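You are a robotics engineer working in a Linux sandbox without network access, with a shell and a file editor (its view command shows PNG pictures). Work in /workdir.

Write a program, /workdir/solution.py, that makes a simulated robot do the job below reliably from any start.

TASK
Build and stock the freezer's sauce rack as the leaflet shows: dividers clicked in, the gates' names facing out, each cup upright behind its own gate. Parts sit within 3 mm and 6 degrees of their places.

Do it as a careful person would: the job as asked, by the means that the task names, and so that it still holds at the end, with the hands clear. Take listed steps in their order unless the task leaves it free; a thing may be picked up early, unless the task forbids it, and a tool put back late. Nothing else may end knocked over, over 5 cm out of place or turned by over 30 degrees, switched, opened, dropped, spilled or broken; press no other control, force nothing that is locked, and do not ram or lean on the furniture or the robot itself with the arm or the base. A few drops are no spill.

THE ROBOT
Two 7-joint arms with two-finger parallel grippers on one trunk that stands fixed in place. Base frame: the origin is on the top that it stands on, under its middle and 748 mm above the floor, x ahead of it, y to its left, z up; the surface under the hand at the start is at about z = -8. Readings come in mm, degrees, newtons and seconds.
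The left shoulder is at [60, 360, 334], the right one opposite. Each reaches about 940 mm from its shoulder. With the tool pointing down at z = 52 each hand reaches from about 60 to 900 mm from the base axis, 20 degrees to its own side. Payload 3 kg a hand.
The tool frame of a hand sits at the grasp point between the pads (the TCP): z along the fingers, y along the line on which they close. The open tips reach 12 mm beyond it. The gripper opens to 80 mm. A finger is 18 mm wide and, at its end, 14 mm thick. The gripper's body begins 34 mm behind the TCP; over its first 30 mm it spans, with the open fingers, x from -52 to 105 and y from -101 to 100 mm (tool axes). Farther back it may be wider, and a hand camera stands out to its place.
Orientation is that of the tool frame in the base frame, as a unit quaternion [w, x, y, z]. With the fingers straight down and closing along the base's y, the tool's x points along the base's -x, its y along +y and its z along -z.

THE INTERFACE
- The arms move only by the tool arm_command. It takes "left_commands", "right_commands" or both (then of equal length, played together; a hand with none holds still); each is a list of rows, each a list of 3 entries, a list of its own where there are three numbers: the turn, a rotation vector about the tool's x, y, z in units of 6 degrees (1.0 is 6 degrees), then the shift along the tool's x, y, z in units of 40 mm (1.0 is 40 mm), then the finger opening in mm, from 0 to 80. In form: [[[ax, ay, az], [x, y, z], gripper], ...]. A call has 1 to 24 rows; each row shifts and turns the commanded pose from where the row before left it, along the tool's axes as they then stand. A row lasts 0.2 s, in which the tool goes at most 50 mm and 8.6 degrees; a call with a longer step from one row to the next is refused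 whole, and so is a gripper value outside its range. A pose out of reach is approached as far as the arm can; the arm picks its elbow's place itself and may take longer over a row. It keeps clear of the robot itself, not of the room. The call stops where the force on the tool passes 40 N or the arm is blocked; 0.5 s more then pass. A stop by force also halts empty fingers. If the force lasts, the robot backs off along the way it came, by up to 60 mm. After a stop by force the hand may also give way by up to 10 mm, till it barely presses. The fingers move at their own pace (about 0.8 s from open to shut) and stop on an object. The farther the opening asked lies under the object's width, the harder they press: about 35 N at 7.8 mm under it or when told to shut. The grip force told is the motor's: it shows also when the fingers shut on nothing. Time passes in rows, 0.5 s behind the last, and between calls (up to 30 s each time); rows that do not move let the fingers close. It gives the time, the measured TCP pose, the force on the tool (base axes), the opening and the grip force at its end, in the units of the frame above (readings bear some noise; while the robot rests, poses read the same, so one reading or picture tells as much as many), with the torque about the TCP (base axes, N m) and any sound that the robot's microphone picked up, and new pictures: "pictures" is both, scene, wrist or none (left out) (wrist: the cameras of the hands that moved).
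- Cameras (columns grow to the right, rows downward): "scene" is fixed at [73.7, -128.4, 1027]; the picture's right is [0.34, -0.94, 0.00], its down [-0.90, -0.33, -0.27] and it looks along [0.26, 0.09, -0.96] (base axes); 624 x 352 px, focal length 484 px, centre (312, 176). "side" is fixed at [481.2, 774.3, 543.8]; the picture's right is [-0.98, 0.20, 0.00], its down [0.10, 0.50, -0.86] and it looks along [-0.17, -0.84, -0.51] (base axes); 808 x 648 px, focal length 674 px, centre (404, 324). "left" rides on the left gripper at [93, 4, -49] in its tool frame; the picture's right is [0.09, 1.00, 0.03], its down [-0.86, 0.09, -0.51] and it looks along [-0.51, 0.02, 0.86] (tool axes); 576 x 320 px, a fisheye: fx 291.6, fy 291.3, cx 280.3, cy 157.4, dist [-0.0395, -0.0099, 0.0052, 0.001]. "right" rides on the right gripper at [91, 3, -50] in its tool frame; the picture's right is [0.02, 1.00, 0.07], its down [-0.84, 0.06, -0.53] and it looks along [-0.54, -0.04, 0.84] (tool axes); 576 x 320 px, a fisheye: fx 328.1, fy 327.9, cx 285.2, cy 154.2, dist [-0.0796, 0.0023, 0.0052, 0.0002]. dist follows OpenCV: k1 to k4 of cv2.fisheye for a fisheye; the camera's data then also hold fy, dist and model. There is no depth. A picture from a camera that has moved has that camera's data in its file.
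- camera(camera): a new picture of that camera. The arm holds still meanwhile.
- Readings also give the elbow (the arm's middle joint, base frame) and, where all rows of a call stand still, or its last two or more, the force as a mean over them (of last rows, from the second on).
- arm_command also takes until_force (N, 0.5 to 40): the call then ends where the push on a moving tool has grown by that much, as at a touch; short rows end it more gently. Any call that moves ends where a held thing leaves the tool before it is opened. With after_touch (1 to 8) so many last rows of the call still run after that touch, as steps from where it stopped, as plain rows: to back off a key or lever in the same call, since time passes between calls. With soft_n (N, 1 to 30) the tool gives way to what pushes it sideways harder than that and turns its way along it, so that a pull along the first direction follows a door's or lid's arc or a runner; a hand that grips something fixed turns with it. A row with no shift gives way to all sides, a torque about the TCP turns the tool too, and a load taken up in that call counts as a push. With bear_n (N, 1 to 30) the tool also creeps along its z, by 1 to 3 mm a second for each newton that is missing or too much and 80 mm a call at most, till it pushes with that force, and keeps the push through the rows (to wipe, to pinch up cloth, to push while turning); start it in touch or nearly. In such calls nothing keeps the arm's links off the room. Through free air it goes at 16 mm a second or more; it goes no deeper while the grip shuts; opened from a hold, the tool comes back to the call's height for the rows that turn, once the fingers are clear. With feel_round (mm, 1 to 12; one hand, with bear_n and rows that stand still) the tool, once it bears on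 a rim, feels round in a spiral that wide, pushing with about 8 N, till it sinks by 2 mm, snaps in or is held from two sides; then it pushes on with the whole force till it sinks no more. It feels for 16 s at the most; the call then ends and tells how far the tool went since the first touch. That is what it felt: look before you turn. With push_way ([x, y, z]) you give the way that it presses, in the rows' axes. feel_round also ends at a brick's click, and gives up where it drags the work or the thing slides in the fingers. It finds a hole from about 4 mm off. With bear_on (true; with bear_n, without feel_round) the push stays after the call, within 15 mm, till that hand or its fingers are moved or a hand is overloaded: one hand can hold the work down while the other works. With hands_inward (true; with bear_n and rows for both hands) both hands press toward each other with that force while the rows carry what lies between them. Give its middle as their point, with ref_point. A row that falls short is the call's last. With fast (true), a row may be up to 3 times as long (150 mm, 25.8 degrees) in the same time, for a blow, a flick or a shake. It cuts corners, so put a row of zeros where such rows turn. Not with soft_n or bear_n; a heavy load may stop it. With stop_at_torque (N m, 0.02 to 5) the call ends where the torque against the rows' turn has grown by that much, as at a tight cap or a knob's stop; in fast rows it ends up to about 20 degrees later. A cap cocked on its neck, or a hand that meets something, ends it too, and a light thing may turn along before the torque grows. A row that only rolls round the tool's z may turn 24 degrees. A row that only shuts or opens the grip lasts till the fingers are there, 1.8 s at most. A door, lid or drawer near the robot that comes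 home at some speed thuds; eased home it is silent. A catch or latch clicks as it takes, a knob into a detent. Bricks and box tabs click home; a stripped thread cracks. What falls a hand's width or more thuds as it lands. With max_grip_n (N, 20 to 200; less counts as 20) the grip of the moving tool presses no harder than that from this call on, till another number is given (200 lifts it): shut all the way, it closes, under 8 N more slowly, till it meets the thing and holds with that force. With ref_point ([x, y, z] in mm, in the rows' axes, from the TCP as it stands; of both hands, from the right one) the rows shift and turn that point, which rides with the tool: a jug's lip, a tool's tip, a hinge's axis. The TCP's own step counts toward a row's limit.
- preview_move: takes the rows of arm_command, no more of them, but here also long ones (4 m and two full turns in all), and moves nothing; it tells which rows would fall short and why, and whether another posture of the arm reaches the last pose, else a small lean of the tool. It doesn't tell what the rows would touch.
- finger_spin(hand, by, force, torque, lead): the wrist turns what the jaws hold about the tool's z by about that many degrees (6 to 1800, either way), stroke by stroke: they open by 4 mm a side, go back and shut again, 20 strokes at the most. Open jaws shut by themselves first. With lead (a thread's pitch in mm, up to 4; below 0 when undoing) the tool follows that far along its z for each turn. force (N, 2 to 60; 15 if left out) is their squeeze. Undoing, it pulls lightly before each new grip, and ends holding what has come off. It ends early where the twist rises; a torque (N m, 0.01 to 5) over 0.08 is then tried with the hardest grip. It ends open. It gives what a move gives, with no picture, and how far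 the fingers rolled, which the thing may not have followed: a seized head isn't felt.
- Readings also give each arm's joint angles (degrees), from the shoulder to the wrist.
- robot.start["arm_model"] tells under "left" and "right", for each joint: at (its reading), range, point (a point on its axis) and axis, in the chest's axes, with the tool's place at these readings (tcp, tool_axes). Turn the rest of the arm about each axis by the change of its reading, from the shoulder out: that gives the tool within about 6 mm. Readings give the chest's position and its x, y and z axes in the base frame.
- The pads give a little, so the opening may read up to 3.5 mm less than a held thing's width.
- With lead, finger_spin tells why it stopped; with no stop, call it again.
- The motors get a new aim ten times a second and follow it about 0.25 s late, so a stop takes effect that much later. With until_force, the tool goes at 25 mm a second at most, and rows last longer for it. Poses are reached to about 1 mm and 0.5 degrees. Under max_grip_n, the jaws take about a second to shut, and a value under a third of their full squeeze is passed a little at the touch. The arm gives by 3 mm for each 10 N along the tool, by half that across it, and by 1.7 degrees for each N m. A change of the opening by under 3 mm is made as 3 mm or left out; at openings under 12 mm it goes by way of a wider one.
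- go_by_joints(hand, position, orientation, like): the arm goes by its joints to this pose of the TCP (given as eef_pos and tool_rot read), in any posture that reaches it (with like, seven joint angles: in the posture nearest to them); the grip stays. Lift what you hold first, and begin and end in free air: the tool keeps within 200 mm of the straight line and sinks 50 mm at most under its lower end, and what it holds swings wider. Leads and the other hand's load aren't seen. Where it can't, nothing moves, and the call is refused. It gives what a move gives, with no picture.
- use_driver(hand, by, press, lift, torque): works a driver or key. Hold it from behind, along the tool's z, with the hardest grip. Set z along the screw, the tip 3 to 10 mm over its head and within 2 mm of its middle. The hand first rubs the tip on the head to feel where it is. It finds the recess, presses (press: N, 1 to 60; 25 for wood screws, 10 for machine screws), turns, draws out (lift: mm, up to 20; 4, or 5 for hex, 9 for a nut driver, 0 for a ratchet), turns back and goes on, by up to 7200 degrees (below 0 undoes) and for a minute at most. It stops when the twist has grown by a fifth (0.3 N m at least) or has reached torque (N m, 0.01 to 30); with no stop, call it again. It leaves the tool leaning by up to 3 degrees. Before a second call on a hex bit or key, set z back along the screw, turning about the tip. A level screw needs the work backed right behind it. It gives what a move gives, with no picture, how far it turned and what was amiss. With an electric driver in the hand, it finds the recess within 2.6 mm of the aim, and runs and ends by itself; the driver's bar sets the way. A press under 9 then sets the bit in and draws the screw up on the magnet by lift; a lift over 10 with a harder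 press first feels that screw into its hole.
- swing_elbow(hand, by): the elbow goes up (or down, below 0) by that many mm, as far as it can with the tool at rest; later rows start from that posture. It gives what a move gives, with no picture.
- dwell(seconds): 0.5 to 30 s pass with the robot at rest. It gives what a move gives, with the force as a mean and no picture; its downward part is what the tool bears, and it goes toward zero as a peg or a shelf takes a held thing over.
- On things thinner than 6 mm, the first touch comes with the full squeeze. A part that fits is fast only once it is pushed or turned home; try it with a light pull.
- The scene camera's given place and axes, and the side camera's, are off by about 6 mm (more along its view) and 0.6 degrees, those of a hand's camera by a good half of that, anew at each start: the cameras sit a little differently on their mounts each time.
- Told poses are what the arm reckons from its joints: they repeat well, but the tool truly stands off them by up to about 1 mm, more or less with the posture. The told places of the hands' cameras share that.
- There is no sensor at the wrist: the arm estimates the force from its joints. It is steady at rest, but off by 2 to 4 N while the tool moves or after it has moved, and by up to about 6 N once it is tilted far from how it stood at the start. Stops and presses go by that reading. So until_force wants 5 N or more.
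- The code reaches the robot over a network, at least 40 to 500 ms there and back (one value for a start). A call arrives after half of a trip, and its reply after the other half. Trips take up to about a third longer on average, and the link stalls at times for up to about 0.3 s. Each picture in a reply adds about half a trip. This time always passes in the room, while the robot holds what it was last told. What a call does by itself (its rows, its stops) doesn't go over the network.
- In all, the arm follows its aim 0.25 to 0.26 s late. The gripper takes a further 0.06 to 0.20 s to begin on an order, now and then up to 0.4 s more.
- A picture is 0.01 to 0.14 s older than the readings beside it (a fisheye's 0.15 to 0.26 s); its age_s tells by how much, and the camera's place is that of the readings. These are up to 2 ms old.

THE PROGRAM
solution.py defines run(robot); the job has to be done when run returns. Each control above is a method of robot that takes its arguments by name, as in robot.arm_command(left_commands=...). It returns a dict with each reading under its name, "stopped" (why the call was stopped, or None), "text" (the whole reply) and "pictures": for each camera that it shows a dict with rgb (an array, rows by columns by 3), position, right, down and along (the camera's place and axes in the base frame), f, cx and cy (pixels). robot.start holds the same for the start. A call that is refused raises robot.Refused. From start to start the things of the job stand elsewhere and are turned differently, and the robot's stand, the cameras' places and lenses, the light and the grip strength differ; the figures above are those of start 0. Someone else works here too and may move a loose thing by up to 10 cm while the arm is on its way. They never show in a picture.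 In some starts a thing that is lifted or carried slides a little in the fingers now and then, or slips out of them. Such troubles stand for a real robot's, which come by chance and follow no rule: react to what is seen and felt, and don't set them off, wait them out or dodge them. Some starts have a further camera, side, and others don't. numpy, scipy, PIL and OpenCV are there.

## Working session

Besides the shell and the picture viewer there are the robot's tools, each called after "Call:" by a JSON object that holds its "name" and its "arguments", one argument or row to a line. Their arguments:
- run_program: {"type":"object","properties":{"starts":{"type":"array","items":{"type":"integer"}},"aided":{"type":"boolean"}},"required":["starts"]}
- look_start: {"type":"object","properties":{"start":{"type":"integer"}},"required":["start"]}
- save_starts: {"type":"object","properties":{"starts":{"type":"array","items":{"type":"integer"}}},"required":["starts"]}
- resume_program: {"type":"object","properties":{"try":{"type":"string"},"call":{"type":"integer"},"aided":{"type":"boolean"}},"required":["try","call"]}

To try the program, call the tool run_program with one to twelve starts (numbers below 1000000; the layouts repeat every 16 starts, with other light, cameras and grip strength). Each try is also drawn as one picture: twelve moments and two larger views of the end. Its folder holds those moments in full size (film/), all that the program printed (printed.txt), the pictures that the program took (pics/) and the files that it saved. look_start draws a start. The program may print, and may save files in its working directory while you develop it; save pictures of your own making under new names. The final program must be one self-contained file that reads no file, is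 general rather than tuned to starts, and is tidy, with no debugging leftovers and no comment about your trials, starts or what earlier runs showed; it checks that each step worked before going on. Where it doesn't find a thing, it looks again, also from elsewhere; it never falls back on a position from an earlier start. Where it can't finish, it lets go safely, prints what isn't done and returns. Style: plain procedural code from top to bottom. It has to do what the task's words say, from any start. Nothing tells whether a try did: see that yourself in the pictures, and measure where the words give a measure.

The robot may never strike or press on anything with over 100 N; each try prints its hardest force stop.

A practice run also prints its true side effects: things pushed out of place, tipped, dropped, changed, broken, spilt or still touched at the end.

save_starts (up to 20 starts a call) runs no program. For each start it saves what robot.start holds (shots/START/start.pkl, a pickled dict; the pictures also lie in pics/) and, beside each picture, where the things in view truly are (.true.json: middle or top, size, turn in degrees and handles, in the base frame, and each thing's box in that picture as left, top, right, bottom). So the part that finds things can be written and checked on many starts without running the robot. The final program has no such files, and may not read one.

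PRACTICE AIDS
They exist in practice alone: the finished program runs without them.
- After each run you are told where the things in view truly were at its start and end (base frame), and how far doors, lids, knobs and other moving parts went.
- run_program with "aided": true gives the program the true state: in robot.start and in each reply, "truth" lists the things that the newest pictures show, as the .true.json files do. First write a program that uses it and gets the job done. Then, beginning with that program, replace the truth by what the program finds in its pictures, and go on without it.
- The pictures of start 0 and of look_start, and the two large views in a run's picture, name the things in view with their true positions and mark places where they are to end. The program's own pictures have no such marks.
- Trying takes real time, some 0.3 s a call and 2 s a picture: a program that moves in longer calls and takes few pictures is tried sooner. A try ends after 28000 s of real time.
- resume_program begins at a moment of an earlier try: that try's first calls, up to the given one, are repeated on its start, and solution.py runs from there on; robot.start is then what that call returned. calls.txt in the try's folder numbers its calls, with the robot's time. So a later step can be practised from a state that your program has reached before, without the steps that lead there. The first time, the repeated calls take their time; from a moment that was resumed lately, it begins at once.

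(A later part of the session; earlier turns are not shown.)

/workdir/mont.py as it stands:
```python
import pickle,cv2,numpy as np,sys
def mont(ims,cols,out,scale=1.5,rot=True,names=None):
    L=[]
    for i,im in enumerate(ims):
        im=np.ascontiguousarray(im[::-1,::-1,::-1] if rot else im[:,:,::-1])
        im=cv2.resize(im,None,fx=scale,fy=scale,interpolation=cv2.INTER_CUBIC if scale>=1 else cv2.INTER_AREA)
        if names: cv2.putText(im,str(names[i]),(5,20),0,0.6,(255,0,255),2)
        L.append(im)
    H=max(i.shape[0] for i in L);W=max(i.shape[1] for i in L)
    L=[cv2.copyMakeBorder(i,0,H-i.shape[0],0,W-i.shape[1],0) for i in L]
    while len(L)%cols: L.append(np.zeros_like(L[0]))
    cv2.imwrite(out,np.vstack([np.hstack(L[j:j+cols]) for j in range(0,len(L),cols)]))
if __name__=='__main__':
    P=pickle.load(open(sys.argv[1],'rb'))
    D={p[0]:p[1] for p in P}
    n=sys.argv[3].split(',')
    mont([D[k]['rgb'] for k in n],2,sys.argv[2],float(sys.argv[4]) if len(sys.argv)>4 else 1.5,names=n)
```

```bash
cd /workdir && cat src/p4_find.py
```

```text
# ---------------------------------------------------------------- finding parts by their outlines

# How strongly a pixel has a colour: the least of these weighted sums of its log red, green and blue.
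TINTS = {"red": [(1, -1, 0)], "yellow": [(1.8, 0, -1.4), (-0.4, 2.2, -1.4)], "green": [(-1.5, 1.5, 0)],
         "black": [(-0.8, 0, 0), (0, -0.8, 0)], "white": [(-0.6, 0, 1.5)]}


def outline(shape, count):
    """Points and tangents, count on each of the outline's four sides, and half the thickness at each."""
    part = (np.arange(4 * count) + 0.5) / count
    if shape == "label":
        ring = turn(1, 90 * part)
        return LABEL_RADIUS * ring[..., 0], -ring[..., 2], np.zeros(len(part))
    if shape == "tub":
        right = [(16, -CUP_HEIGHT), (tub_radius(38), -38), (tub_radius(12), -12), (20, -LID_HEIGHT)]
    else:
        length, height = PANEL[shape]
        half, bevel = length / 2, BEVEL * (shape == "divider")
        right = [(half - 2, 0), (half, 3), (half, height - bevel), (half - bevel - 2, height)]
    corners = np.array([(x, y, 0) for x, y in right] + [(-x, y, 0) for x, y in right[::-1]])
    side = part.astype(int)
    spans = corners[2 * side] - corners[2 * side - 1]
    points = corners[2 * side - 1] + spans * (part - side)[:, None]
    half_thickness = np.where(side == 0, FOOT, WALL) / 2
    if shape == "tub":
        bulge = np.sqrt(np.abs(tub_radius(-points[:, 1]) ** 2 - points[:, 0] ** 2))
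        points[:, 2], half_thickness = bulge * (side == 2), bulge * (side == 0)
    return points, spans / norm(spans)[:, None], half_thickness


def silhouette(shape, sight, axes, count):
    """For many poses, the outline's points from the origin, and the outward directions, as seen from a point."""
    if shape == "cup":
        lid_shows = ((sight * axes[..., 1]).sum(-1) > 0.4 * norm(sight))[:, None, None]
        return np.where(lid_shows, *[silhouette(side, sight, axes, count) for side in ("label", "tub")])
    points, tangents, half_thickness = outline(shape, count)
    if shape == "tub":
        x, _, z = np.einsum("ni,nij->jn", sight, axes)
        axes = axes @ turn(1, np.degrees(np.arctan2(x, z)))
    elif shape in PANEL:
        bare_tab = over_tab(shape, points[:, 0]) & (points[:, 1] == 0) & (axes[:, 2, 1:2] < 1 - 1e-9)
        points, half_thickness = points - bare_tab[..., None] * [0, TAB, 0], np.where(bare_tab, WALL / 2, half_thickness)
    points = state["scale"] * points
    camera = np.einsum("ni,nij->nj", sight, axes)[:, None]
    outward = np.cross(tangents, camera - points) * (np.sign(camera[..., 2:]) if shape in PANEL else 1)
    outward /= norm(outward)[..., None] + 1e-9
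    edge = points + outward * np.abs(outward[..., 2:]) * half_thickness[..., None]
    return np.array([edge, outward]) @ np.swapaxes(axes, 1, 2)


def outline_steps(view, image, kind, positions, axes, reach, count):
    """For many poses, by how much an image is higher just inside the outline than just outside; and where it shows."""
    edge, outward = silhouette(kind, view["position"] - positions, axes, count)
    edge = positions[:, None] + edge
    pixels = [project(view, edge + way * outward).astype(np.float32) for way in (-reach, reach)]
    inner, outer = [cv2.remap(image, side, None, cv2.INTER_LINEAR) for side in pixels]
    distance = norm(edge - view["position"]) - 3
    return inner - outer, in_picture(view, pixels[0], distance) & in_picture(view, pixels[1], distance)


def tint(view, kind, colour):
    """How strongly each pixel has the colour; for a gate, with its lettering filled in."""
    if (kind, colour) not in view["tints"]:
        image = (np.log(view["rgb"] + 12) @ np.float32(TINTS[colour]).T).min(-1)
        view["tints"][kind, colour] = cv2.morphologyEx(image, cv2.MORPH_CLOSE, np.ones([7 if kind == "gate" else 1] * 2))
    return view["tints"][kind, colour]


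def likeness(views, kind, colour, positions, axes, reach=2.0, count=5, contrast=0.35):
    """How well poses fit the views, up to 1. What no view shows of an outline counts as 0.25."""
    total, seen = np.zeros((2, len(positions), 4))
    for view in views:
        image = tint(view, kind, colour)
        for first in range(0, len(positions), 4000):
            some = np.s_[first:first + 4000]
            steps, shown = outline_steps(view, image, kind, positions[some], axes[some], reach, count)
            total[some] += (np.tanh(steps / contrast) * shown).reshape(-1, 4, count).mean(-1)
            seen[some] += shown.reshape(-1, 4, count).mean(-1)
    missing = np.maximum(0, np.clip(len(views), 1, 2) - seen)
    sides = (total + 0.25 * missing) / (seen + missing)
    if kind == "divider":
        return sides @ [0.15, 0.15, 0.35, 0.15] + 0.2 * sides[:, ::2].min(-1)
    return 0.7 * sides.mean(-1) + 0.3 * sides.min(-1)


def sharpness(views, kind, positions, axes):
    """How exactly poses lie on the views' edges."""
    total = np.zeros(len(positions))
    for view in views:
        steps, shown = outline_steps(view, view["rgb"], kind, positions, axes, 0.7, 18)
        pieces = norm((steps * shown[..., None]).reshape(len(positions), 12, -1, 3).mean(-2))
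        total = total + np.sqrt(pieces + 10).mean(-1)
    return total


def climb(score, positions, axes, shift, spin, rounds=10):
    """Improves poses by ever smaller random shifts and spins in their own axes; gives them with their scores."""
    random = np.random.default_rng(0)
    rows = np.arange(len(positions))
    for size in np.geomspace(1, 0.1, rounds):
        steps = size * random.normal(size=(len(positions), 60, 6))
        steps[:, 0] = 0
        shifted = positions[:, None] + (steps[..., :3] * shift) @ np.swapaxes(axes, 1, 2)
        spins = Rotation.from_rotvec((steps[..., 3:] * spin).reshape(-1, 3), degrees=True).as_matrix()
        spun = axes[:, None] @ spins.reshape(len(positions), -1, 3, 3)
        scores = score(shifted.reshape(-1, 3), spun.reshape(-1, 3, 3)).reshape(len(positions), -1)
        best = scores.argmax(1)
        positions, axes = shifted[rows, best], spun[rows, best]
    return positions, axes, scores.max(1)


def best_apart(positions, scores, gap, most):
    """Indices of the best scores, no two of them nearer together than gap."""
    chosen, left = [], np.argsort(-scores)
    while len(left) and len(chosen) < most:
        chosen.append(left[0])
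        left = left[norm(positions[left] - positions[left[0]]) > gap]
    return chosen


def spot_standing(views, kind, colour, spots):
    """The parts of a kind and colour that stand near any of these spots, the clearest first."""
    positions = spots + state["scale"] * CUP_HEIGHT * UP
    if kind != "cup":
        positions[:, 2] = state["origin"][2]
    axes = upright(np.random.default_rng(0).uniform(-90, 90, len(spots)))
    rough = best_apart(positions, likeness(views, kind, colour, positions, axes, 4, 3), 15, 60)
    positions, axes = positions[rough], axes[rough]
    shift, spin = ((5, 0, 5), 0) if kind == "cup" else ((PANEL[kind][0] / 7, 0, 4), (0, 5, 0))
    for _ in range(2):
        positions, axes, scores = climb(lambda *poses: likeness(views, kind, colour, *poses),
                                        positions, axes, shift, spin, 6)
    return [dict(kind=kind, colour=colour, position=positions[index], axes=axes[index], score=scores[index])
            for index in best_apart(positions, scores, 35, 9)]


def floor_z(points):
    """The height of the table or board under points."""
    raised = np.any([on_board(points, board) for board in state["boards"]], axis=0)
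    return table_z() + raised * state["scale"] * PLATE_THICKNESS


def unrest(kind, positions, axes):
    """A penalty for poses that sink into what is under them, and a small one for those that don't lie flat on it."""
    if kind == "cup":
        rims = np.array([(CUP_RADIUS, 0, 0), (21, -CUP_HEIGHT, 0)])
        points, lowest = (rims @ turn(1, np.arange(0, 360, 30))).reshape(-1, 3), 24
    else:
        length, height = PANEL[kind]
        points = np.array([(x * length, y, z * thickness) for x, z in product((-0.45, 0.45), (-0.5, 0.5))
                           for y, thickness in ((2, FOOT), (height, WALL))])
        lowest = (FOOT + WALL) / 4
    points = positions[:, None] + state["scale"] * points @ np.swapaxes(axes, 1, 2)
    floor = floor_z(points)
    sunk, raised = (floor - points[..., 2]).max(1), points[..., 2].mean(1) - floor.max(1) - lowest
    return 0.02 * np.clip(sunk, 0, 15) + 0.012 * np.clip(np.abs(raised), 0, 6)


def fit_freely(views, part, positions, axes):
    """The part in the best pose that is reached from these; each good pose is also tried turned end over end."""
    kind, colour = part["kind"], part["colour"]
    size = 3 if kind == "divider" else 1
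    middle = body_points(dict(part, position=0, axes=np.eye(3))).mean(0)
    for most, reach, turns in ((60, 3.5, (0,)), (12, 2.5, (0, 90, 180, 270)), (16, 2, (0,)), (4, 2, (0, 0, 180, 180))):
        centres = np.repeat((positions + axes @ middle)[:most], len(turns), axis=0)
        axes = (axes[:most, None] @ turn(2, turns)).reshape(-1, 3, 3)
        positions, axes, scores = climb(
            lambda *poses: likeness(views, kind, colour, *poses, reach, 7) - unrest(kind, *poses),
            centres - axes @ middle, axes, reach * np.array([size, 1, 1]), reach * np.array([4, 3 / size, 3 / size]), 8)
        positions, axes = positions[np.argsort(-scores)], axes[np.argsort(-scores)]
    return dict(part, position=positions[0], axes=axes[0], score=scores.max())


def spot_anyhow(views, part, middle, half):
    """The part in the pose round a point that fits best, however it lies."""
    kind, colour = part["kind"], part["colour"]
    random = np.random.default_rng(0)
    spots = table_spots(middle, half, half / 170)
    spots[:, 2] += (20 if kind == "cup" else 3) + 50 * random.uniform(0, 1, len(spots)) ** 3
    glow = np.zeros(len(spots))
    for view in views:
        image = tint(view, kind, colour)
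        image = np.maximum(image - cv2.blur(image, (150, 150)), 0) * (view["clear"] > 0)
        columns, rows = np.clip(project(view, spots).astype(int), 0, np.array(image.shape[::-1]) - 1).T
        glow += np.sqrt(cv2.GaussianBlur(image, None, 5)[rows, columns])
    centres = np.repeat(spots[np.argsort(-glow)[:6000]], 40, axis=0)
    yaw, tilt, spin = random.uniform(0, 1, (3, len(centres)))
    axes = turn(2, 360 * yaw) @ turn(0, 90 * tilt ** (1 if kind == "cup" else 2)) @ turn(2, 360 * spin)
    positions = centres - axes @ body_points(dict(part, position=0, axes=np.eye(3))).mean(0)
    best = best_apart(positions, likeness(views, kind, colour, positions, axes, 4, 3), 6, 60)
    return fit_freely(views, part, np.vstack([part["position"], positions[best]]), np.vstack([[part["axes"]], axes[best]]))


def sharpen(views, part):
    """The standing part with its pose fitted closely to the edges in these views."""
    kind, pose = part["kind"], (part["position"][None], part["axes"][None])
    if kind == "cup":
        positions, axes, _ = climb(lambda *poses: likeness(views, kind, part["colour"], *poses, 2, 12, 1),
                                   *pose, (1.5, 0, 1.5), 0, 20)
    else:
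        positions, axes, _ = climb(lambda *poses: sharpness(views, kind, *poses),
                                   *pose, (1.5, 0.5, 0.7), (0, 75 / PANEL[kind][0], 0), 12)
    return dict(part, position=positions[0], axes=axes[0])


def name_evidence(views, gate):
    """Above 0 where the views show print on the gate's face toward its z, or none on the other; else below."""
    evidence = 0
    for view in views:
        sight = view["position"] - gate["position"]
        facing = sight @ gate["axes"][:, 2] / norm(sight)
        face = level_grid(np.array([0, 17, np.sign(facing) * WALL / 2]), 21, 9, 0.5)
        face = gate["position"] + state["scale"] * face @ gate["axes"].T
        if abs(facing) > 0.22 and in_picture(view, project(view, face)).all():
            grey = np.log(colours_at(view, face).mean(-1) + 12)
            strokes = cv2.GaussianBlur(grey, None, 2, sigmaY=0.8) - cv2.GaussianBlur(grey, None, 2, sigmaY=8)
            evidence += facing * np.log(strokes.std() / 0.045)
    return evidence


def face_by_name(robot, views, gate):
    """Turns the gate's axes so that z comes out of the face with the name."""
    outward = yaw_of(gate["axes"][:, 2] * np.sign(gate["axes"][0, 2]))
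    for turned in (0, 180, 30, -30):
        if abs(name_evidence(views, gate)) > 0.6:
            break
        views = views + look(robot, HANDS, gate["position"] + 15 * UP, 190, outward + turned, 35)
    if name_evidence(views, gate) < 0:
        gate["axes"] = gate["axes"] @ turn(1, 180)


def table_spots(middle, half, step):
    """Spots on the table and the boards round a point that are clear of the leaflet and the arms' feet."""
    spots = level_grid(np.r_[middle[:2], 0], half, half, step).reshape(-1, 3)
    spots[:, 2] = floor_z(spots)
    feet = np.minimum(*[gap_to_post(spots, state["shoulder"][hand], 90) for hand in HANDS])
    return spots[(gap_to_leaflet(spots) > 0) & (feet > 0)]


def survey(robot, wanted, aside):
    """The likeliest parts, as many of each (kind, colour) as wanted, from views over the whole table."""
    found = {sort: [] for sort in wanted}
    for hand in HANDS:
        views = []
        for x, y, yaw, slant in ((260, 280, 0, 0), (440, 280, 0, 25), (380, 330, 60, 25), (380, 260, -60, 20)):
            views += look(robot, [hand], np.array([x, SIDE[hand] * (y + aside), 0.0]), 420,
                          SIDE[hand] * (yaw + aside / 4), slant)
        spots = table_spots((370, SIDE[hand] * 310), 310, 2.5)
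        for kind, colour in wanted:
            found[kind, colour] += spot_standing(views, kind, colour, spots[::2] if kind == "cup" else spots)
    return [part for sort, count in wanted.items() for part in clearest(found[sort])[:count]]


def clearest(parts):
    return sorted(parts, key=lambda part: -part["score"])


def look_round(robot, middle, wall_yaw):
    """Close views of things that stand like a wall along this yaw: from both sides and from above."""
    across = wrap(wall_yaw + 90, 180)
    hands = ["left" if middle[1] > 0 else "right"]
    return (look(robot, hands, middle, 230, across, 32) + look(robot, hands, middle, 260, wrap(across, 90), 0)
            + look(robot, HANDS, middle, 230, across + 180, 25))


def measure_dividers(robot, rough):
    """The row of dividers in their holder that the first of the rough ones belongs to."""
    best = rough[0]
    near = [part["position"] for part in rough if norm(part["position"] - best["position"]) < 150]
    views = look_round(robot, np.mean(near, 0) + 20 * UP, yaw_of(best["axes"][:, 0]))
    best = sharpen(views, best)
    row = state["scale"] * DIVIDER_PITCH * np.arange(-3, 4)[:, None]
    scores = likeness(views, "divider", "white", best["position"] + row * best["axes"][:, 2], np.array([best["axes"]] * 7))
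    first = np.convolve(scores, np.ones(4), "valid").argmax()
    if scores[first:first + 4].min() < 0.25:
        return []
    row = row[first:first + 4]
    fits = [sharpen(views, dict(best, position=best["position"] + offset * best["axes"][:, 2])) for offset in row]
    axes = Rotation.from_matrix([fit["axes"] for fit in fits]).mean().as_matrix()
    origin = np.median([fit["position"] for fit in fits] - row * axes[:, 2], axis=0)
    return [dict(best, position=origin + offset * axes[:, 2], axes=axes) for offset in row]


def measure_short_parts(robot, rough, wanted):
    """The gates and back stops in their holder."""
    places = np.array([part["position"] for part in rough])
    middle = places[np.argsort(norm(places - np.median(places, 0)))[:-1]]
    middle = (middle.min(0) + middle.max(0)) / 2
    views = look_round(robot, middle + 20 * UP, yaw_of(clearest(rough)[0]["axes"][:, 0]))
    parts = [sharpen(views, part) for (kind, colour), count in wanted.items() if kind in ("gate", "stop")
             for part in spot_standing(views, kind, colour, table_spots(middle, 150, 1.5))[:count] if part["score"] > 0.6]
    for part in parts:
        if part["kind"] == "gate":
            face_by_name(robot, views, part)
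    return parts


def find_parts(robot):
    wanted = Counter((seat["kind"], seat["colour"]) for seat in state["seats"])
    for aside in (0, 90, -90):
        rough = survey(robot, wanted, aside)
        short = measure_short_parts(robot, [part for part in rough if FAMILY[part["kind"]] == "short"], wanted)
        long = measure_dividers(robot, [part for part in rough if part["kind"] == "divider"])
        state["parts"] = short + long + [part for part in rough if part["kind"] == "cup" and part["score"] > 0.5]
        if len(state["parts"]) == len(state["seats"]):
            state["boards"] = [(on_plate(np.mean(DIVIDER_SLOTS_U), 0), state["yaw"], PLATE_SIZE)]
            for parts, size in ((short, SHORT_HOLDER_SIZE), (long, LONG_HOLDER_SIZE)):
                middle = np.mean([part["position"] for part in parts], 0)
                state["boards"].append((middle, yaw_of(clearest(parts)[0]["axes"][:, 0]), size))
            return
    raise Unfinished("not all parts were found")


def among_others(view, part):
    """The view with the other parts marked as in the way; those of the same colour also where they are behind."""
    clear = view["clear"].copy()
    for other in state["parts"]:
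        points, covered = body_points(other), np.zeros(clear.shape, np.uint8)
        cv2.fillConvexPoly(covered, cv2.convexHull(project(view, points).round().astype(np.int32)), other is not part)
        rows, columns = np.nonzero(covered)
        nearest = cKDTree(project(view, points)).query(np.column_stack([columns, rows]), 4)[1]
        distances = norm(points - view["position"])[nearest].min(1) * (other["colour"] != part["colour"])
        clear[rows, columns] = np.minimum(clear[rows, columns], distances)
    return dict(view, clear=clear)


def spot_lost(views, part, guess, middle, half):
    """The best fit for the part round a point, standing or not, that isn't one of the other parts."""
    views = [among_others(view, part) for view in views]
    seen = spot_anyhow(views, guess, middle, half)
    for standing in spot_standing(views, part["kind"], part["colour"], table_spots(middle, half, half / 100))[:1]:
        if standing["score"] > seen["score"] - (0.12 if part["kind"] == "divider" else 0.04):
            return sharpen(views, standing)
    return dict(seen, axes=upright(0)) if part["kind"] == "cup" and stands(seen["axes"]) else seen


def find_again(robot, part, near):
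    """Looks for a part that isn't where it was: round a point, then ever farther off."""
    farther = level_grid(np.array([340.0, 0, 0]), 90, 360, 180).reshape(-1, 3)
    for middle in (near, *sorted(farther, key=lambda spot: norm(spot - near))):
        seen = part
        for distance, half, least in ((330, 160, 0.45), (210, 45, 0.55)):
            middle = np.r_[middle[:2], table_z() + 15]
            outward = yaw_of(middle - state["shoulder"]["left" if middle[1] > 0 else "right"])
            views = [view for yaw, slant in ((0, 0), (-65, 25), (65, 25))
                     for view in look(robot, HANDS, middle, distance, outward + yaw, slant)]
            seen = len(views) > 1 and len(table_spots(middle, half, 5)) and spot_lost(views, part, seen, middle, half)
            dbg("SEEN", seen and (name_of(seen), seen["kind"], seen["position"], seen["axes"][:, 1], seen["score"]))
            if not seen or seen["score"] < least:
                break
            middle = body_points(seen).mean(0)
        else:
            part.update(seen)
            if part["kind"] == "gate":
                face_by_name(robot, views, part)
            return
    raise Unfinished(f"a {name_of(part)} was lost")
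```

```bash
cd /workdir && cat src/p5_grips.py
```

```text
# ---------------------------------------------------------------- grips and ways to carry
#
# A hold is the tool's pose on a part as that part lay or stood when it was last seen.

def hand_boxes(grip):
    """Boxes (in tool axes, on the side of +y) that cover the tapering finger, the body and what is mounted on it."""
    return np.array([[(-FINGER_WIDTH / 2, grip / 2, -34), (FINGER_WIDTH / 2, grip / 2 + thickness, end)]
                     for thickness, end in ((14, FINGER_TIP), (17, -7), (20, -12), (23, -16), (26, -21))]
                    + [[(-24, 0, -120), (24, 102, -34)], [(-52, 0, -120), (112, 24, -42)]])


def hand_points(pose, grip):
    boxes = hand_boxes(grip)
    points = (boxes[:, :1] + np.indices((6, 6, 6)).reshape(3, -1).T / 5 * np.diff(boxes, axis=1)).reshape(-1, 3)
    return pose[0] + np.vstack([points, points * [1, -1, 1]]) @ pose[1].T


def hand_gap(pose, grip, points):
    """The least distance from points to the hand."""
    local = ((points - pose[0]) @ pose[1])[:, None]
    local[..., 1] = np.abs(local[..., 1])
    boxes = hand_boxes(grip)
    return norm(np.maximum(0, np.maximum(boxes[:, 0] - local, local - boxes[:, 1]))).min(initial=100)


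def between_fingers(part, hold):
    """Where those of the part's points that the fingers close on lie along their way."""
    x, y, z = ((body_points(part) - hold[0]) @ hold[1]).T
    return y[(np.abs(x) < FINGER_WIDTH / 2) & (z < FINGER_TIP + 6 * (not stands(part["axes"])))]


def grip_width(part, hold):
    between = between_fingers(part, hold)
    return np.ptp(between) if len(between) else 0


def obstacles(part, middle, within):
    """Points of the other parts and of the boards round a place."""
    points = np.vstack([board_points()] + [body_points(other) for other in state["parts"] if other is not part])
    return points[norm(points - middle) < within]


def roomy_opening(part, hold):
    """The widest opening with which the fingers still keep clear of other things."""
    points = obstacles(part, hold[0], 90)
    openings = np.clip(grip_width(part, hold) + np.arange(8, 21, 2), LEAST_OPENING, 80)
    return max(openings, key=lambda grip: min(hand_gap(hold, grip, points), 6) + grip / 30)


def top_holds(part, depth, spins, leans):
    """Holds on a standing part, with the fingers' lowest edge that far below its top."""
    top = np.r_[part["position"][:2], body_points(part)[:, 2].max()]
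    holds = []
    for spin in spins:
        for lean in leans:
            axes = tool_down(yaw_of(part["axes"][:, 0]) + spin, lean)
            holds.append(tips_at(top - depth * UP, axes))
    return holds


def tips_at(point, axes):
    """The tool's pose with the pads' ends round a point and their lowest edge level with it."""
    reach = np.abs(axes[2]) @ [FINGER_WIDTH / 2, 0, FINGER_TIP]
    return point + reach * UP - axes[:, 2] * [1, 1, 0] * FINGER_TIP / 2, axes


def seating_holds(part):
    """Holds that leave the fingers room in the rack."""
    if part["kind"] == "cup":
        return top_holds(part, CUP_DEPTH, SYMMETRY["cup"], (0, -10, 10))
    return top_holds(part, PANEL_DEPTH, (0, 180), (0, -10, -20, 8))


def fetching_holds(part):
    """Holds for a part that stands too close to an arm's foot or to the leaflet."""
    if part["kind"] == "cup":
        return top_holds(part, 16, SYMMETRY["cup"], (0, 18, -25, -35, -45, -52))
    return (top_holds(part, 16, (0, 180), (0, -15, -30))
            + top_holds(part, 9, () if part["kind"] == "divider" else (90, 270), (0, -15, -30)))


def pinch_lines(part):
    """Pairs of a point in a part's own frame and of a direction in the base frame along which it can be pinched."""
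    x, y, z = part["axes"].T
    if part["kind"] == "cup":
        across = np.cross(y, heading(np.arange(0, 180, 30)) if abs(y[2]) > 0.8 else [UP])
        return [((0, -depth, 0), line / norm(line)) for depth in (5, 17, 28) for line in across] + [((0, -20, 0), y)]
    height = PANEL[part["kind"]][1]
    if part["kind"] == "divider":
        return ([((along, (height - TAB * over_tab("divider", along)) / 2, 0), y) for along in (-67, -35, 0, 35, 67)]
                + [((along, height / 2, 0), z) for along in (-70, 0, 70)])
    return ([((0, up, 0), x) for up in (4, 9, 15, 21, height - 5)] + [((0, (height - TAB) / 2, 0), y)]
            + [((along, height / 2, 0), z) for along in (-14, 0, 14)])


def fallen_holds(part):
    """Holds on a part that doesn't stand, with the fingers closing as nearly level as they may."""
    holds = []
    for (point, line), higher in product(pinch_lines(part), (-6, 9) if part["kind"] == "cup" else (0,)):
        point = part["position"] + state["scale"] * part["axes"] @ point + higher * UP
        slope = np.degrees(np.arcsin(np.clip(line[2], -1, 1)))
        rolls = np.unique([slope - np.clip(slope, -slack, slack) for slack in (9, 24)])
        for roll, way, lean in product(rolls[np.abs(rolls) < 35], (1, -1), (0, 12, 20, -15, -30, -45)):
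            holds.append(tips_at(point, turn(2, yaw_of(line) - 90 * way) @ turn(0, way * roll) @ tool_down(0, lean)))
    return holds


def rough_holds(part):
    """Holds from straight above at any heading: across the part's middle, or on what sticks up highest."""
    points = body_points(part)
    holds = []
    for point, yaw in product((points.mean(0), points[points[:, 2].argmax()] - 6 * UP), range(0, 360, 12)):
        hold = tips_at(point, tool_down(yaw))
        between = between_fingers(part, hold)
        if len(between) and point[2] >= points[:, 2].mean() - 0.1:
            holds.append((hold[0] + hold[1][:, 1] * (between.min() + between.max()) / 2, hold[1]))
    return holds


def carried(pose, start, end):
    """Where a pose gets to that rides on a frame (position, axes) from start to end."""
    rotation = end[1] @ start[1].T
    return end[0] + rotation @ (pose[0] - start[0]), rotation @ pose[1]


def reach_options(hands, part, hold, pose):
    """Options to have the tool, with this hold on the part, at a pose; none where the hand has no room there."""
    grip, points = grip_width(part, hold) + 6, obstacles(part, pose[0], 150)
    gaps = np.array([hand_gap(pose, grip, points - lower * UP) for lower in (0, 5)])
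    slant = np.degrees(np.arccos(min(1, -pose[1][2, 2])))
    if gaps.min() < 0.3 or slant > 55 or grip > 78 or hand_points(pose, 0)[:, 2].min() < table_z() - 4:
        return []
    hanging = -((body_points(part) - hold[0]) @ hold[1] @ pose[1][2]).min()
    above = (np.r_[pose[0][:2], state["clutter_z"] + hanging + (8 if part["kind"] == "cup" else 16)], pose[1])
    return [(slant + 0.5 * (np.maximum(0, 8 - gaps) ** 2).sum(), hand, above, pose) for hand in hands]


def placing_ways(hand, part, hold, goal):
    """Ways to stand the held part at a goal; none while a loose part is in the way."""
    covered = body_points(dict(part, position=goal[0], axes=goal[1]))[:, None, :2]
    if any(other is not part and norm(covered - body_points(other)[:, :2]).min() < 4 for other in loose_parts()):
        return []
    poses = [carried(hold, pose_of(part), (goal[0], turn(2, spin) @ goal[1])) for spin in SYMMETRY[part["kind"]]]
    return ranked_ways([option for pose in poses for option in reach_options([hand], part, hold, pose)])


def seating_ways(hand, part, hold, seat):
    return placing_ways(hand, part, hold, seat_pose(seat))


def empty_places(part, axes):
    """The room and the pose for a few places where the part, with these axes, has the table to itself."""
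    body = body_points(dict(part, position=0, axes=axes))
    spots = table_spots((360, 0), 450, 25)
    spots = spots[(np.abs(spots[:, 0] - 360) < 110) & (spots[:, 2] == table_z())]
    points = spots[:, None] + body[::3]
    things = cKDTree(obstacles(part, 0, np.inf)[:, :2])
    room = np.minimum.reduce([things.query(points[..., :2])[0], gap_to_leaflet(points) - 40,
                              470 - np.abs(points[..., 1])]).min(1)
    return [(room[index], (spots[index] - body[:, 2].min() * UP, axes))
            for index in best_apart(spots, room, 90, 5) if room[index] > 8]


def standing_ways(hand, part, hold, seat):
    """Ways to stand the held part where one like it has been easy to take; a cup also on the empty table."""
    goals = [goal for kind, goal in state["handy_places"] if FAMILY[kind] == FAMILY[seat["kind"]]]
    if seat["kind"] == "cup":
        goals += [goal for _, goal in empty_places(part, upright(0))]
    if stands(part["axes"]) and not state["held"] and any(norm(goal[0] - part["position"]) < 5 for goal in goals):
        return []
    return next(filter(None, (placing_ways(hand, part, hold, goal) for goal in goals)), [])


def passing_ways(hand, part, hold, seat):
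    """Costs and holds with which the other hand can take the held part over and then seat it."""
    seated = dict(part, position=seat_pose(seat)[0], axes=seat_pose(seat)[1])
    depths = (CUP_DEPTH,) if part["kind"] == "cup" else (19, 13)
    giver = hand_points(hold, grip_width(part, hold) + 8)
    ways = []
    for lean, depth in product((0, -10, 8), depths):
        for pose in top_holds(seated, depth, range(0, 360, 45 if part["kind"] == "cup" else 180), (lean,)):
            second = carried(pose, pose_of(seated), pose_of(part))
            gap = hand_gap(second, grip_width(seated, pose) + PASSING_ROOM, giver)
            if gap > 3:
                ways.append((abs(lean) - 3 * depth - 5 * min(gap, 10), second))
    ways.sort(key=lambda way: way[0])
    return next(([way] for way in ways[:6] if seating_ways(OTHER[hand], part, way[1], seat)), [])


def laying_ways(hand, part, hold):
    """Ways to lay the held part on the empty table, aslant so that it won't stay on an edge."""
    options = []
    for yaw in range(0, 360, 30):
        slanted = tool_down(yaw, -15 * (part["kind"] != "divider")) @ turn(0, 15 * (grip_width(part, hold) < 20))
        for room, goal in empty_places(part, slanted @ hold[1].T @ part["axes"]):
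            options += [(cost - 3 * room, *rest)
                        for cost, *rest in reach_options([hand], part, hold, carried(hold, pose_of(part), goal))]
    return ranked_ways(options)


def has_failed(hold):
    """Whether the fingers have missed twice in about this pose."""
    return sum(norm(hold[0] - miss[0]) < 7 and abs(hold[1][:, 1] @ miss[1][:, 1]) > 0.97 for miss in state["misses"]) > 1


def picking_ways(part, holds, onward_ways, seat):
    """Ways to take the part, best first; with onward_ways, only in holds for which that gives a way."""
    picks = ranked_ways([option for hold in holds for option in reach_options(HANDS, part, hold, hold)
                         if not has_failed(hold)])
    if not onward_ways:
        return picks
    ways = []
    for hand in HANDS:
        for cost, _, high, low, joints in [way for way in picks if way[1] == hand][:6 if stands(part["axes"]) else 40]:
            onward = onward_ways(hand, part, low, seat)
            if onward:
                ways.append((cost + onward[0][0], hand, high, low, joints))
    return sorted(ways, key=lambda way: way[0])


def meeting_ways(hand, hold, second):
    """Ways to hold a part out in the air so that the other hand reaches its own hold on it, best first."""
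    toward = hold[1][:, 2] - second[1][:, 2]
    frame = (hold[0], Rotation.align_vectors([toward, UP], [(1, 0, 0), UP], [np.inf, 1])[0].as_matrix())
    options = []
    for height, yaw, pitch, roll in product((170, 250), (-35, 0, 35), (-20, 0, 20), range(0, 360, 30)):
        meeting = (np.array([330.0, 0, height]), turn(2, yaw - 90 * SIDE[hand]) @ turn(1, pitch) @ turn(0, roll))
        giving, taking = carried(hold, frame, meeting), carried(second, frame, meeting)
        for cost, *_ in ranked_ways([(0, OTHER[hand], backed_off(taking), taking)])[:1]:
            options.append((cost + height / 4, hand, giving, backed_off(giving)))
    return ranked_ways(options)


def backed_off(pose):
    return pose[0] - 120 * pose[1][:, 2], pose[1]
```

```bash
cd /workdir && cat src/p6_job.py src/dev.py b.sh drop.sh ev.py
```

```text
# ---------------------------------------------------------------- picking up

def rise(robot, hand, height):
    for _ in range(3):
        position = state["aim"][hand][0]
        if position[2] < height:
            move(robot, hand, np.r_[position[:2], height], step=15)


def close_on(robot, hand, part, hold):
    """Shuts the fingers; tells whether they have met something as wide as the part."""
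    move(robot, hand, grip=0, max_grip_n=20 if part["kind"] == "cup" else 200)
    return as_wide(opening(hand), grip_width(part, hold))


def count_held(hand, part, hold):
    points = (body_points(part) - hold[0]) @ hold[1]
    corners = points[(points @ (np.indices((2, 2, 2)).reshape(3, 8) - 0.5)).argmax(0)]
    state["held"] = dict(hand=hand, part=part, hold=hold, width=opening(hand), corners=corners)


def held():
    return state["held"]["hand"], state["held"]["part"], state["held"]["hold"]


def let_go(robot, hand):
    if is_holding(hand):
        state["held"] = None
    move(robot, hand, grip=np.clip(opening(hand) + 6, LEAST_OPENING, 80))


def withdraw(robot, hand):
    """Opens the fingers a little, and takes them away from the other hand and from the work."""
    let_go(robot, hand)
    if norm(measured_pose("left")[0] - measured_pose("right")[0]) < 110:
        move(robot, hand, *backed_off(state["aim"][hand]), step=10)
    rise(robot, hand, state["clutter_z"] + 60)


def measure_cup(robot, hand, cup, heights):
    """Looks at the cup under the hand from these heights, and corrects its position."""
    views = []
    for height in heights:
        move(robot, hand, np.r_[state["aim"][hand][0][:2], height])
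        views.append(take_view(robot, hand))
        spots = level_grid(cup["position"] - state["scale"] * CUP_HEIGHT * UP, 6, 6, 2).reshape(-1, 3)
        seen = spot_standing(views, "cup", cup["colour"], spots)[0]
        if seen["score"] < 0.42 or norm(seen["position"] - cup["position"]) > 8:
            raise Lost(hand)
    cup["position"] = sharpen(views, seen)["position"]


def pick_up(robot, part, hand, above, hold):
    """Takes the part that the hand stands over, and lifts it."""
    move(robot, hand, grip=roomy_opening(part, hold))
    if part["kind"] == "cup" and stands(part["axes"]):
        offset = hold[0] - part["position"]
        measure_cup(robot, hand, part, (above[0][2], hold[0][2] + 22))
        hold = (part["position"] + offset, hold[1])
    if part["kind"] == "cup" or stands(part["axes"]):
        move(robot, hand, hold[0], step=5, until_force=9)
    elif move(robot, hand, hold[0] + 8 * UP, step=5, until_force=9):
        if not move(robot, hand, hold[0] - 8 * UP, step=1.2, until_force=6):
            move(robot, hand, measured_pose(hand)[0] + 0.5 * UP)
        hold = (np.r_[hold[0][:2], min(hold[0][2], measured_pose(hand)[0][2])], hold[1])
    if measured_pose(hand)[0][2] > hold[0][2] + 5 or not close_on(robot, hand, part, hold):
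        state["misses"].append(hold)
        raise Lost(hand)
    count_held(hand, part, hold)
    move(robot, hand, hold[0] + 15 * UP, step=4)
    rise(robot, hand, above[0][2])


def hand_over(robot, seat):
    """Passes the held part to the other hand, in a hold that suits the seat, if that hand gets hold of it."""
    giver, part, hold = held()
    taker = OTHER[giver]
    ways = passing_ways(giver, part, hold, seat)
    if not (ways and approach(robot, meeting_ways(giver, hold, ways[0][1]))):
        return
    second = ways[0][1]
    taking = carried(second, hold, measured_pose(giver))
    wide = min(80, grip_width(part, second) + PASSING_ROOM)
    state["held"]["offer"] = joint_angles(giver)
    if (approach(robot, ranked_ways([(0, taker, backed_off(taking), None)]), wide)
            and move(robot, taker, *taking, step=5, until_force=10) and close_on(robot, taker, part, second)):
        count_held(taker, part, second)
    free = OTHER[state["held"]["hand"]]
    withdraw(robot, free)
    park(robot, free)
    state["held"].pop("offer", None)


# ---------------------------------------------------------------- setting down

def lower_till_touch(robot, hand, spot, clear_z):
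    """Goes over the spot, at clear_z at least, and down to it; gives the height at which the held part bears."""
    if "snap" not in state["heard"]:
        rise(robot, hand, clear_z)
        move(robot, hand, np.r_[spot[:2], state["aim"][hand][0][2]], until_force=8)
        move(robot, hand, spot, step=3.5, until_force=8)
    return measured_pose(hand)[0][2]


def feel_into_slots(robot, hand, home, yaw, tries):
    """Lowers the held part at its place, then at places round it, till its tabs sink into the slots."""
    tab = state["scale"] * TAB
    first = lower_till_touch(robot, hand, home, home[2])
    if first < home[2] + tab / 2:
        return True
    # The part may have slid in the fingers, so the height of the top is felt beside the slots.
    inward = np.sign((on_plate(90, 0) - home) @ heading(yaw + 90)) * heading(yaw + 90)
    top = lower_till_touch(robot, hand, home + 5 * inward, first + tab + 4)
    offsets = [(along, across, 0) for along in np.arange(-6, 6.1, 2) for across in (0, -1.4, 1.4, -2.8, 2.8)]
    for offset in sorted(offsets, key=lambda offset: np.hypot(offset[0], 2 * offset[1]))[:tries]:
        spot = home + turn(2, yaw) @ offset
        height = lower_till_touch(robot, hand, spot, top + 5)
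        if abs(top - height - tab) < 3.5 or height < home[2] + 3 or "snap" in state["heard"]:
            return True
        if height < top - tab:
            # What was taken for the top was a neighbour's edge.
            return tries > 3 and feel_into_slots(robot, hand, spot, yaw, tries - 3)
    return False


def press_home(robot, hand, click):
    """Presses the held part down; where it is to click, ever harder till it does."""
    bearing = measured_pose(hand)[0]
    for push in (7, 9.5, 11.5) if click else (4,):
        move(robot, hand, bearing - push * UP, step=1.5)
        if "snap" in state["heard"]:
            break
    move(robot, hand, measured_pose(hand)[0] - UP, step=3)
    return not click or "snap" in state["heard"]


def feel_cup_down(robot, hand, home):
    """Lowers the held cup; where it bears early, on a neighbour's rim or a wall, a little beside its place."""
    height = lower_till_touch(robot, hand, home - UP, home[2])
    for yaw in (0, 180, 90, 270):
        if height > home[2] + 3:
            height = lower_till_touch(robot, hand, home - UP + 1.5 * heading(state["yaw"] + yaw), height + 4)
    return height < home[2] + CUP_DEPTH


def set_down(robot, ways, tries, click=False):
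    """Stands the held part where one of the ways ends and, once it sits there, lets go. Tells whether it did."""
    hand, part, hold = held()
    chosen = approach(robot, ways)
    if not chosen:
        return False
    _, above, home = chosen
    position, axes = carried(pose_of(part), hold, home)
    state["heard"] = ""
    if part["kind"] == "cup":
        sits = feel_cup_down(robot, hand, home[0])
    else:
        sits = feel_into_slots(robot, hand, home[0], yaw_of(axes[:, 0]), tries) and press_home(robot, hand, click)
    if sits:
        let_go(robot, hand)
        part.update(position=position, axes=axes)
        if part["kind"] == "cup":
            measure_cup(robot, hand, part, (home[0][2] + 22, above[0][2]))
    rise(robot, hand, above[0][2])
    return sits


def lay_down(robot):
    """Lays the held part on the table; where there is no way to an empty patch, on what lies under it."""
    hand = state["held"]["hand"]
    approach(robot, laying_ways(*held()))
    move(robot, hand, np.r_[state["aim"][hand][0][:2], table_z()], step=3, until_force=7)
    withdraw(robot, hand)


# ---------------------------------------------------------------- the job

def plan_seats(lanes):
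    """Where the parts go on the plate, in the leaflet's order."""
    lanes = [(sauce, count, v * LANE) for (sauce, count), v in zip(lanes, (1, 0, -1))]
    seats = [("divider", "white", np.mean(DIVIDER_SLOTS_U), v * LANE) for v in (-1.5, -0.5, 0.5, 1.5)]
    seats += [("gate", sauce, 0, v) for sauce, _, v in lanes]
    seats += [("stop", "black", CROSS_SLOTS_U[count], v) for _, count, v in lanes]
    seats += [("cup", sauce, u, v) for sauce, count, v in sorted(lanes, key=lambda lane: abs(lane[2]))
              for u in CUPS_U[:count]]
    return [dict(kind=kind, colour=colour, u=u, v=v, part=None, leeway=1.8) for kind, colour, u, v in seats]


def seat_held_part(robot, seat):
    """Tries to put the held part into the seat, looking for the plate again where it doesn't go in at once."""
    hand, part, hold = held()
    for tries in (9, 25):
        ways = seating_ways(hand, part, hold, seat)
        if not ways:
            break
        if set_down(robot, ways, tries, part["kind"] == "divider"):
            if norm(part["position"] - seat_pose(seat)[0]) < seat["leeway"]:
                seat["part"] = part
            seat["leeway"] += 0.4
            return True
        follow_plate(robot, [hand])
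    return False


def bring(robot, part, seat, holds, onward_ways):
    """Takes the part, and brings it into the seat or else a step nearer to it. Tells whether there was a way to try."""
    chosen = approach(robot, picking_ways(part, holds(part), onward_ways, seat))
    if not chosen:
        return False
    dbg("BRING", name_of(part), holds.__name__[:4], onward_ways and onward_ways.__name__[:4], chosen[0][0])
    place = pose_of(part)
    try:
        pick_up(robot, part, *chosen)
        if onward_ways is seating_ways and stands(place[1]) and not on_board(place[0], state["boards"][0]):
            state["handy_places"].append((part["kind"], place))
        if onward_ways is passing_ways:
            hand_over(robot, seat)
        if not (onward_ways and (seat_held_part(robot, seat) or set_down(robot, standing_ways(*held(), seat), 25))):
            hand = state["held"]["hand"]
            lay_down(robot)
            find_again(robot, part, measured_pose(hand)[0])
    except Lost as lost:
        near = measured_pose(lost.args[0])[0]
        withdraw(robot, lost.args[0])
        find_again(robot, part, near)
    return True


def next_steps(stage):
    """What could be done for the stage's empty seats: for fallen parts first, then seat by seat."""
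    rescues, steps = [], []
    for seat in stage:
        parts = [part for part in loose_parts() if name_of(part) == name_of(seat) and not seat["part"]]
        parts.sort(key=lambda part: norm(part["position"] - seat_pose(seat)[0]))
        for plan in ((fallen_holds, seating_ways), (fallen_holds, passing_ways), (fallen_holds, None), (rough_holds, None)):
            rescues += [(part, seat, *plan) for part in parts if not stands(part["axes"])]
        for plan in ((seating_holds, seating_ways), (fetching_holds, standing_ways), (fetching_holds, seating_ways)):
            steps += [(part, seat, *plan) for part in parts if stands(part["axes"])]
    return rescues + steps


def check_seats(robot, seats):
    """Looks at the rack; a part that doesn't show in its seat, or a gate whose name faces in, counts as loose again."""
    follow_plate(robot, HANDS)
    seats = [seat for seat in seats if seat["kind"] != "divider"]
    views = [view for v, yaw, slant in ((40, -20, 38), (-40, 20, 38), (0, 0, 10)) if seats
             for view in look(robot, HANDS, on_plate(np.mean([seat["u"] for seat in seats]), v, 15), 230,
                              state["yaw"] + yaw, slant)]
    for seat in seats:
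        part = seat["part"]
        position, axes = seat_pose(seat)
        seen = [among_others(view, part) for view in views]
        dbg("CHECK", name_of(seat), likeness(seen, seat["kind"], seat["colour"], position[None], axes[None]), seat["kind"] == "gate" and name_evidence(views, part))
        if likeness(seen, seat["kind"], seat["colour"], position[None], axes[None])[0] < 0.6:
            seat["part"] = None
            find_again(robot, part, position)
            if stands(part["axes"]) and norm(part["position"] - position) < 2.7:
                seat["part"] = part
        elif seat["kind"] == "gate" and name_evidence(views, part) < -0.5:
            face_by_name(robot, [], part)
        if seat["kind"] == "gate" and part["axes"][:, 2] @ axes[:, 2] < 0:
            seat["part"] = None


def fill_seats(robot, kind):
    stage = [seat for seat in state["seats"] if seat["kind"] == kind]
    for _ in range(len(stage) + 20):
        if all(seat["part"] for seat in stage):
            check_seats(robot, stage)
        if all(seat["part"] for seat in stage):
            return
        if not any(bring(robot, *step) for step in next_steps(stage)):
            raise Unfinished(f"a {kind} is out of reach")
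    raise Unfinished(f"the {kind}s don't go into place")


def begin(robot):
    start = robot.start
    state.clear()
    state.update(reading=start, heard="", held=None, clutter_z=80.0, leaflet=(np.array([450.0, 0, 0]), 0.0, 1.05, 450),
                 seats=[], boards=[], handy_places=[], misses=[],
                 mount={}, aim={}, grip={}, shoulder={}, camera_on_tool={})
    for hand in HANDS:
        position, axes = state["aim"][hand] = measured_pose(hand)
        picture = start["pictures"][hand]
        state["camera_on_tool"][hand] = ((picture["position"] - position) @ axes, picture["along"] @ axes)
        state["shoulder"][hand] = np.add(start["chest position"], start["arm_model"][hand]["point"][0])
        state["mount"][hand], state["grip"][hand] = np.zeros(6), 80
    for hand in HANDS:
        position = state["aim"][hand][0]
        move(robot, hand, np.array([min(position[0], 540), position[1], 380]), step=40)
    park(robot, "right")


def do_job(robot):
    begin(robot)
    state["seats"] = plan_seats(read_leaflet(robot))
    find_plate(robot)
    calibrate(robot)
    find_parts(robot)
    for kind in ("divider", "gate", "stop", "cup"):
        fill_seats(robot, kind)


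def run(robot):
    try:
        do_job(robot)
    except (Unfinished, robot.Refused) as reason:
        missing = ", ".join(name_of(seat) for seat in state["seats"] if not seat["part"])
        print(f"Not done: {reason}. Not in the rack: {missing or 'all parts'}.")
    with suppress(Unfinished, Lost, robot.Refused):
        if state["held"]:
            lay_down(robot)
        for hand in HANDS:
            park(robot, hand)


# ---- development recorder
import pickle as _pk, time as _tm, sys as _sys, traceback as _tb, builtins as _bi
_LOG = open('log.txt', 'w')
def dbg(*a):
    _bi.print(*a, file=_LOG); _LOG.flush()
def print(*a):
    _bi.print(*a); dbg('PRINT', *a)
np.set_printoptions(suppress=True, linewidth=200, precision=2)
_DROP = {}
class _Spy:
    def __init__(s, robot):
        s.r = robot; s.start = robot.start; s.Refused = robot.Refused; s.n = 0; s.rec = []; s.snaps = {}; s.done = set(); s.rng = np.random.default_rng(int(robot.start['pictures']['left']['rgb'].sum()))
    def __getattr__(s, name):
        def call(**kw):
            f = _sys._getframe(1); st = []
            while f and f.f_code.co_name != 'run':
                st.append(f.f_code.co_name); f = f.f_back
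            where = '<'.join(x for x in st if x not in ('move', 'go_to_posture', 'travel', 'do_job', 'take_view', '<genexpr>', '<listcomp>', 'fill_seats'))
            if _DROP and name == 'go_by_joints' and is_holding(kw['hand']) and 'seat_held_part' in where and id(state['held']['part']) not in s.done:
                s.done.add(id(state['held']['part'])); hd = kw['hand']
                if s.rng.random() < _DROP.get(state['held']['part']['kind'], 0):
                    fr = float(np.clip(s.rng.uniform(-0.15, 1.1), 0, 1)); q = joint_angles(hd) + fr * (np.array(kw['like']) - joint_angles(hd))
                    p_, a_ = link_frames(hd, q)[4]; x, y, z, w = Rotation.from_matrix(a_).as_quat().tolist()
                    s.r.go_by_joints(hand=hd, position=p_.tolist(), orientation=[w, x, y, z], like=q.tolist())
                    for g in (min(80., opening(hd) + 9), 0.):
                        r = s.r.arm_command(**{hd + '_commands': [[[0, 0, 0], [0, 0, 0], g]]})
                    s.n += 3; dbg(s.n, 'PRACTICE DROP', name_of(state['held']['part']), round(fr, 2), p_, r.get('heard'))
                    return r
            s.snaps[s.n] = _pk.dumps({k: v for k, v in state.items() if k != 'reading'})
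            try:
                r = getattr(s.r, name)(**kw)
            except s.Refused as e:
                dbg(s.n, 'REFUSED', name, where, np.round(kw.get('like', 0)), e); raise
            s.n += 1
            h = kw.get('hand') or ('left' if 'left_commands' in kw else 'right')
            ex = [l[:160] for l in r['text'].split('\n') if not l.startswith(('left_', 'right_', 'chest', 't:', 'taken', 'head pan', 'stops so far')) and 'joints allow' not in l]
            if name == 'camera':
                p = dict(r['pictures'][kw['camera']])
                s.rec.append(dict(n=s.n, where=where, camera=kw['camera'], pic=p, truth=r.get('truth'), reading={k: v for k, v in state['reading'].items() if k not in ('pictures', 'truth')}))
                dbg(s.n, 'camera', kw['camera'], where)
            elif name == 'preview_move':
                dbg(s.n, 'preview', where, ex)
            elif name != 'dwell':
                dbg(s.n, r['t'], name[:3], h[0], where, r[h + '_eef_pos'], 'F', r[h + '_ft_force'], 'o', r[h + '_opening'], r[h + '_grasp_force'], 'q', np.round(r[h + '_joint angles']).astype(int).tolist(), ex or '')
            elif ex: dbg(s.n, 'dwell', ex)
            return r
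        return call
_run = run
def run(robot):
    spy = _Spy(robot); t0 = _tm.time(); c0 = _tm.process_time()
    try:
        _run(spy)
    except Exception:
        dbg(_tb.format_exc()); raise
    finally:
        dbg('real', _tm.time() - t0, 'cpu', _tm.process_time() - c0, {k: state.get(k) for k in ('origin', 'yaw', 'scale', 'mount', 'leaflet')})
        _pk.dump(dict(rec=spy.rec, snaps=spy.snaps, state={k: v for k, v in state.items() if k != 'reading'}), open('rec.pkl', 'wb'))
cd /workdir
python3 - "$@" <<'P'
import sys
mid=sys.argv[1:] or ['p3b_leaflet','p4_find']
s='\n\n\n'.join(open(f'/workdir/src/{f}.py').read().strip('\n') for f in ['p0_head','p1_cam','p2_arm','p3_plate',*mid,'p5_grips','p6_job'])+'\n'
open('/workdir/sol.py','w').write(s); open('/workdir/solution.py','w').write(s+open('/workdir/src/dev.py').read())
P
python3 -m pyflakes sol.py 2>/dev/null; python3 -c "import sol"
cd /workdir; ./b.sh; sed -i "s/^_DROP = {}/_DROP = dict($1)/" solution.py
# ev.py RUN [from to]: condensed events
import sys,re,pickle,numpy as np
run=sys.argv[1];a,b=map(int,sys.argv[2:4]) if len(sys.argv)>2 else (0,99999)
R={r['n']:r for r in pickle.load(open(f'runs/{run}/rec.pkl','rb'))['rec']}
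out=[];last=None;n=0;cam=None;line=''
for l in open(f'runs/{run}/log.txt'):
    m=re.match(r'(\d+) ',l)
    if m:n=int(m[1])
    if not a<=n<=b:continue
    if ' camera ' in l:cam=n
    if l.startswith('SEEN'):
        m=re.match(r"SEEN \('(\w+) (\w+)', '(\w+)', array\((.*?)\), array\((.*?)\), np.float64\((.*?)\)",l)
        if not m: line+=' S-';continue
        p=np.array(eval(m[4]));y=np.array(eval(m[5]));c=p+y*{'cup':-20,'gate':11,'stop':18,'divider':10.5}[m[2]]
        T=[t for k in R if cam-15<=k<=cam for t in R[k]['truth'] or [] if t['name'].startswith(m[1]) and t['name'].endswith(m[2])]
        t=min(T,key=lambda t:np.linalg.norm(t['centre']-c)) if T else None
        line+=f" S{cam}({m[1][0]}{m[3][0]} {float(m[6]):.2f} t{np.degrees(np.arccos(np.clip(y[2],-1,1))):.0f}"+(f"/{t['tilt']} e{np.linalg.norm(t['centre']-c):.0f})" if t else f' {c.round().astype(int).tolist()})');last=None
    elif 'PRACTICE' in l: line+=' DROP'+l.split()[5]
    elif l.startswith('BRING'): line+=f'\n{n} '+l[6:].strip();last=None
    elif l.startswith('CHECK'): w=l.split();line+=f' C{w[1][0]}{w[2][0]}{w[3]}{w[-1][:4] if w[2]=="gate" else ""}'
    elif l.startswith(('PRINT','Trace')): line+='\n'+l.strip()[:150]
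    else:
        if 'left the tool' in l: line+=f' SLIP{n}'
        if 'REFUSED' in l: line+=' R'
        if re.search(r'passed 40|blocked|over 40',l): line+=f' FORCE{n}'
        ph=next((k for k in('find_again','hand_over','lay_down','pick_up','follow_plate','set_down','check_seats') if k in l),None)
        if ph=='pick_up' and last!=ph and run<'016': line+='\n'
        if ph and ph!=last and ph!='find_again': line+=f' {ph.split("_")[0]}{n}'
        last=ph or last
        if 'close_on' in l: line+=' o'+re.search(r' o ([\d.]+)',l)[1]
        if 'snap' in l: line+=' snap'
print('\n'.join(l for l in line.split('\n') if len(sys.argv)>2 or re.search(r' S\d|DROP|hand|lay|PRINT|Trace|FORCE| R|SLIP| C..\[',l)))
```

```bash
cd /workdir && cat show.py; for s in 21 24 28; do grep -n "camera" runs/016_start$s/log.txt | head -7; done; ls runs/016_start21
```

```text
import pickle,sys
from mont import mont
ims=[];N=[]
for a in sys.argv[3:]:
    run,ns=a.split(':');R={r['n']:r for r in pickle.load(open(f'runs/{run}/rec.pkl','rb'))['rec']}
    for n in ns.split(','):
        n=int(n);n=sorted(R)[n] if n<0 else n
        im=R[n]['pic']['rgb'];ims.append(im if R[n]['camera'] in('left','right') else im[::-1,::-1]);N.append(f'{run}:{n}')
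mont(ims,int(sys.argv[1]),'v/a.png',float(sys.argv[2]),names=N)
5:6 camera left look<read_leaflet
7:9 camera left look<read_leaflet
10:13 camera right look<read_leaflet
12:16 camera right look<read_leaflet
14:19 camera right look<read_leaflet
16:22 camera right look<read_leaflet
19:26 camera left look<find_plate
5:6 camera left look<read_leaflet
7:9 camera left look<read_leaflet
10:13 camera right look<read_leaflet
12:16 camera right look<read_leaflet
14:19 camera right look<read_leaflet
16:22 camera right look<read_leaflet
18:25 camera right look<find_plate
5:6 camera left look<read_leaflet
7:9 camera left look<read_leaflet
10:13 camera right look<read_leaflet
12:16 camera right look<read_leaflet
14:19 camera right look<read_leaflet
16:22 camera right look<read_leaflet
18:25 camera right look<read_leaflet
calls.txt
film
film.png
log.txt
pics
printed.txt
rec.pkl
solution.py
```

```bash
cd /workdir && python3 show.py 2 1.3 016_start21:16,22 016_start24:16,19,22 016_start28:19
```

```text
(no output)
```

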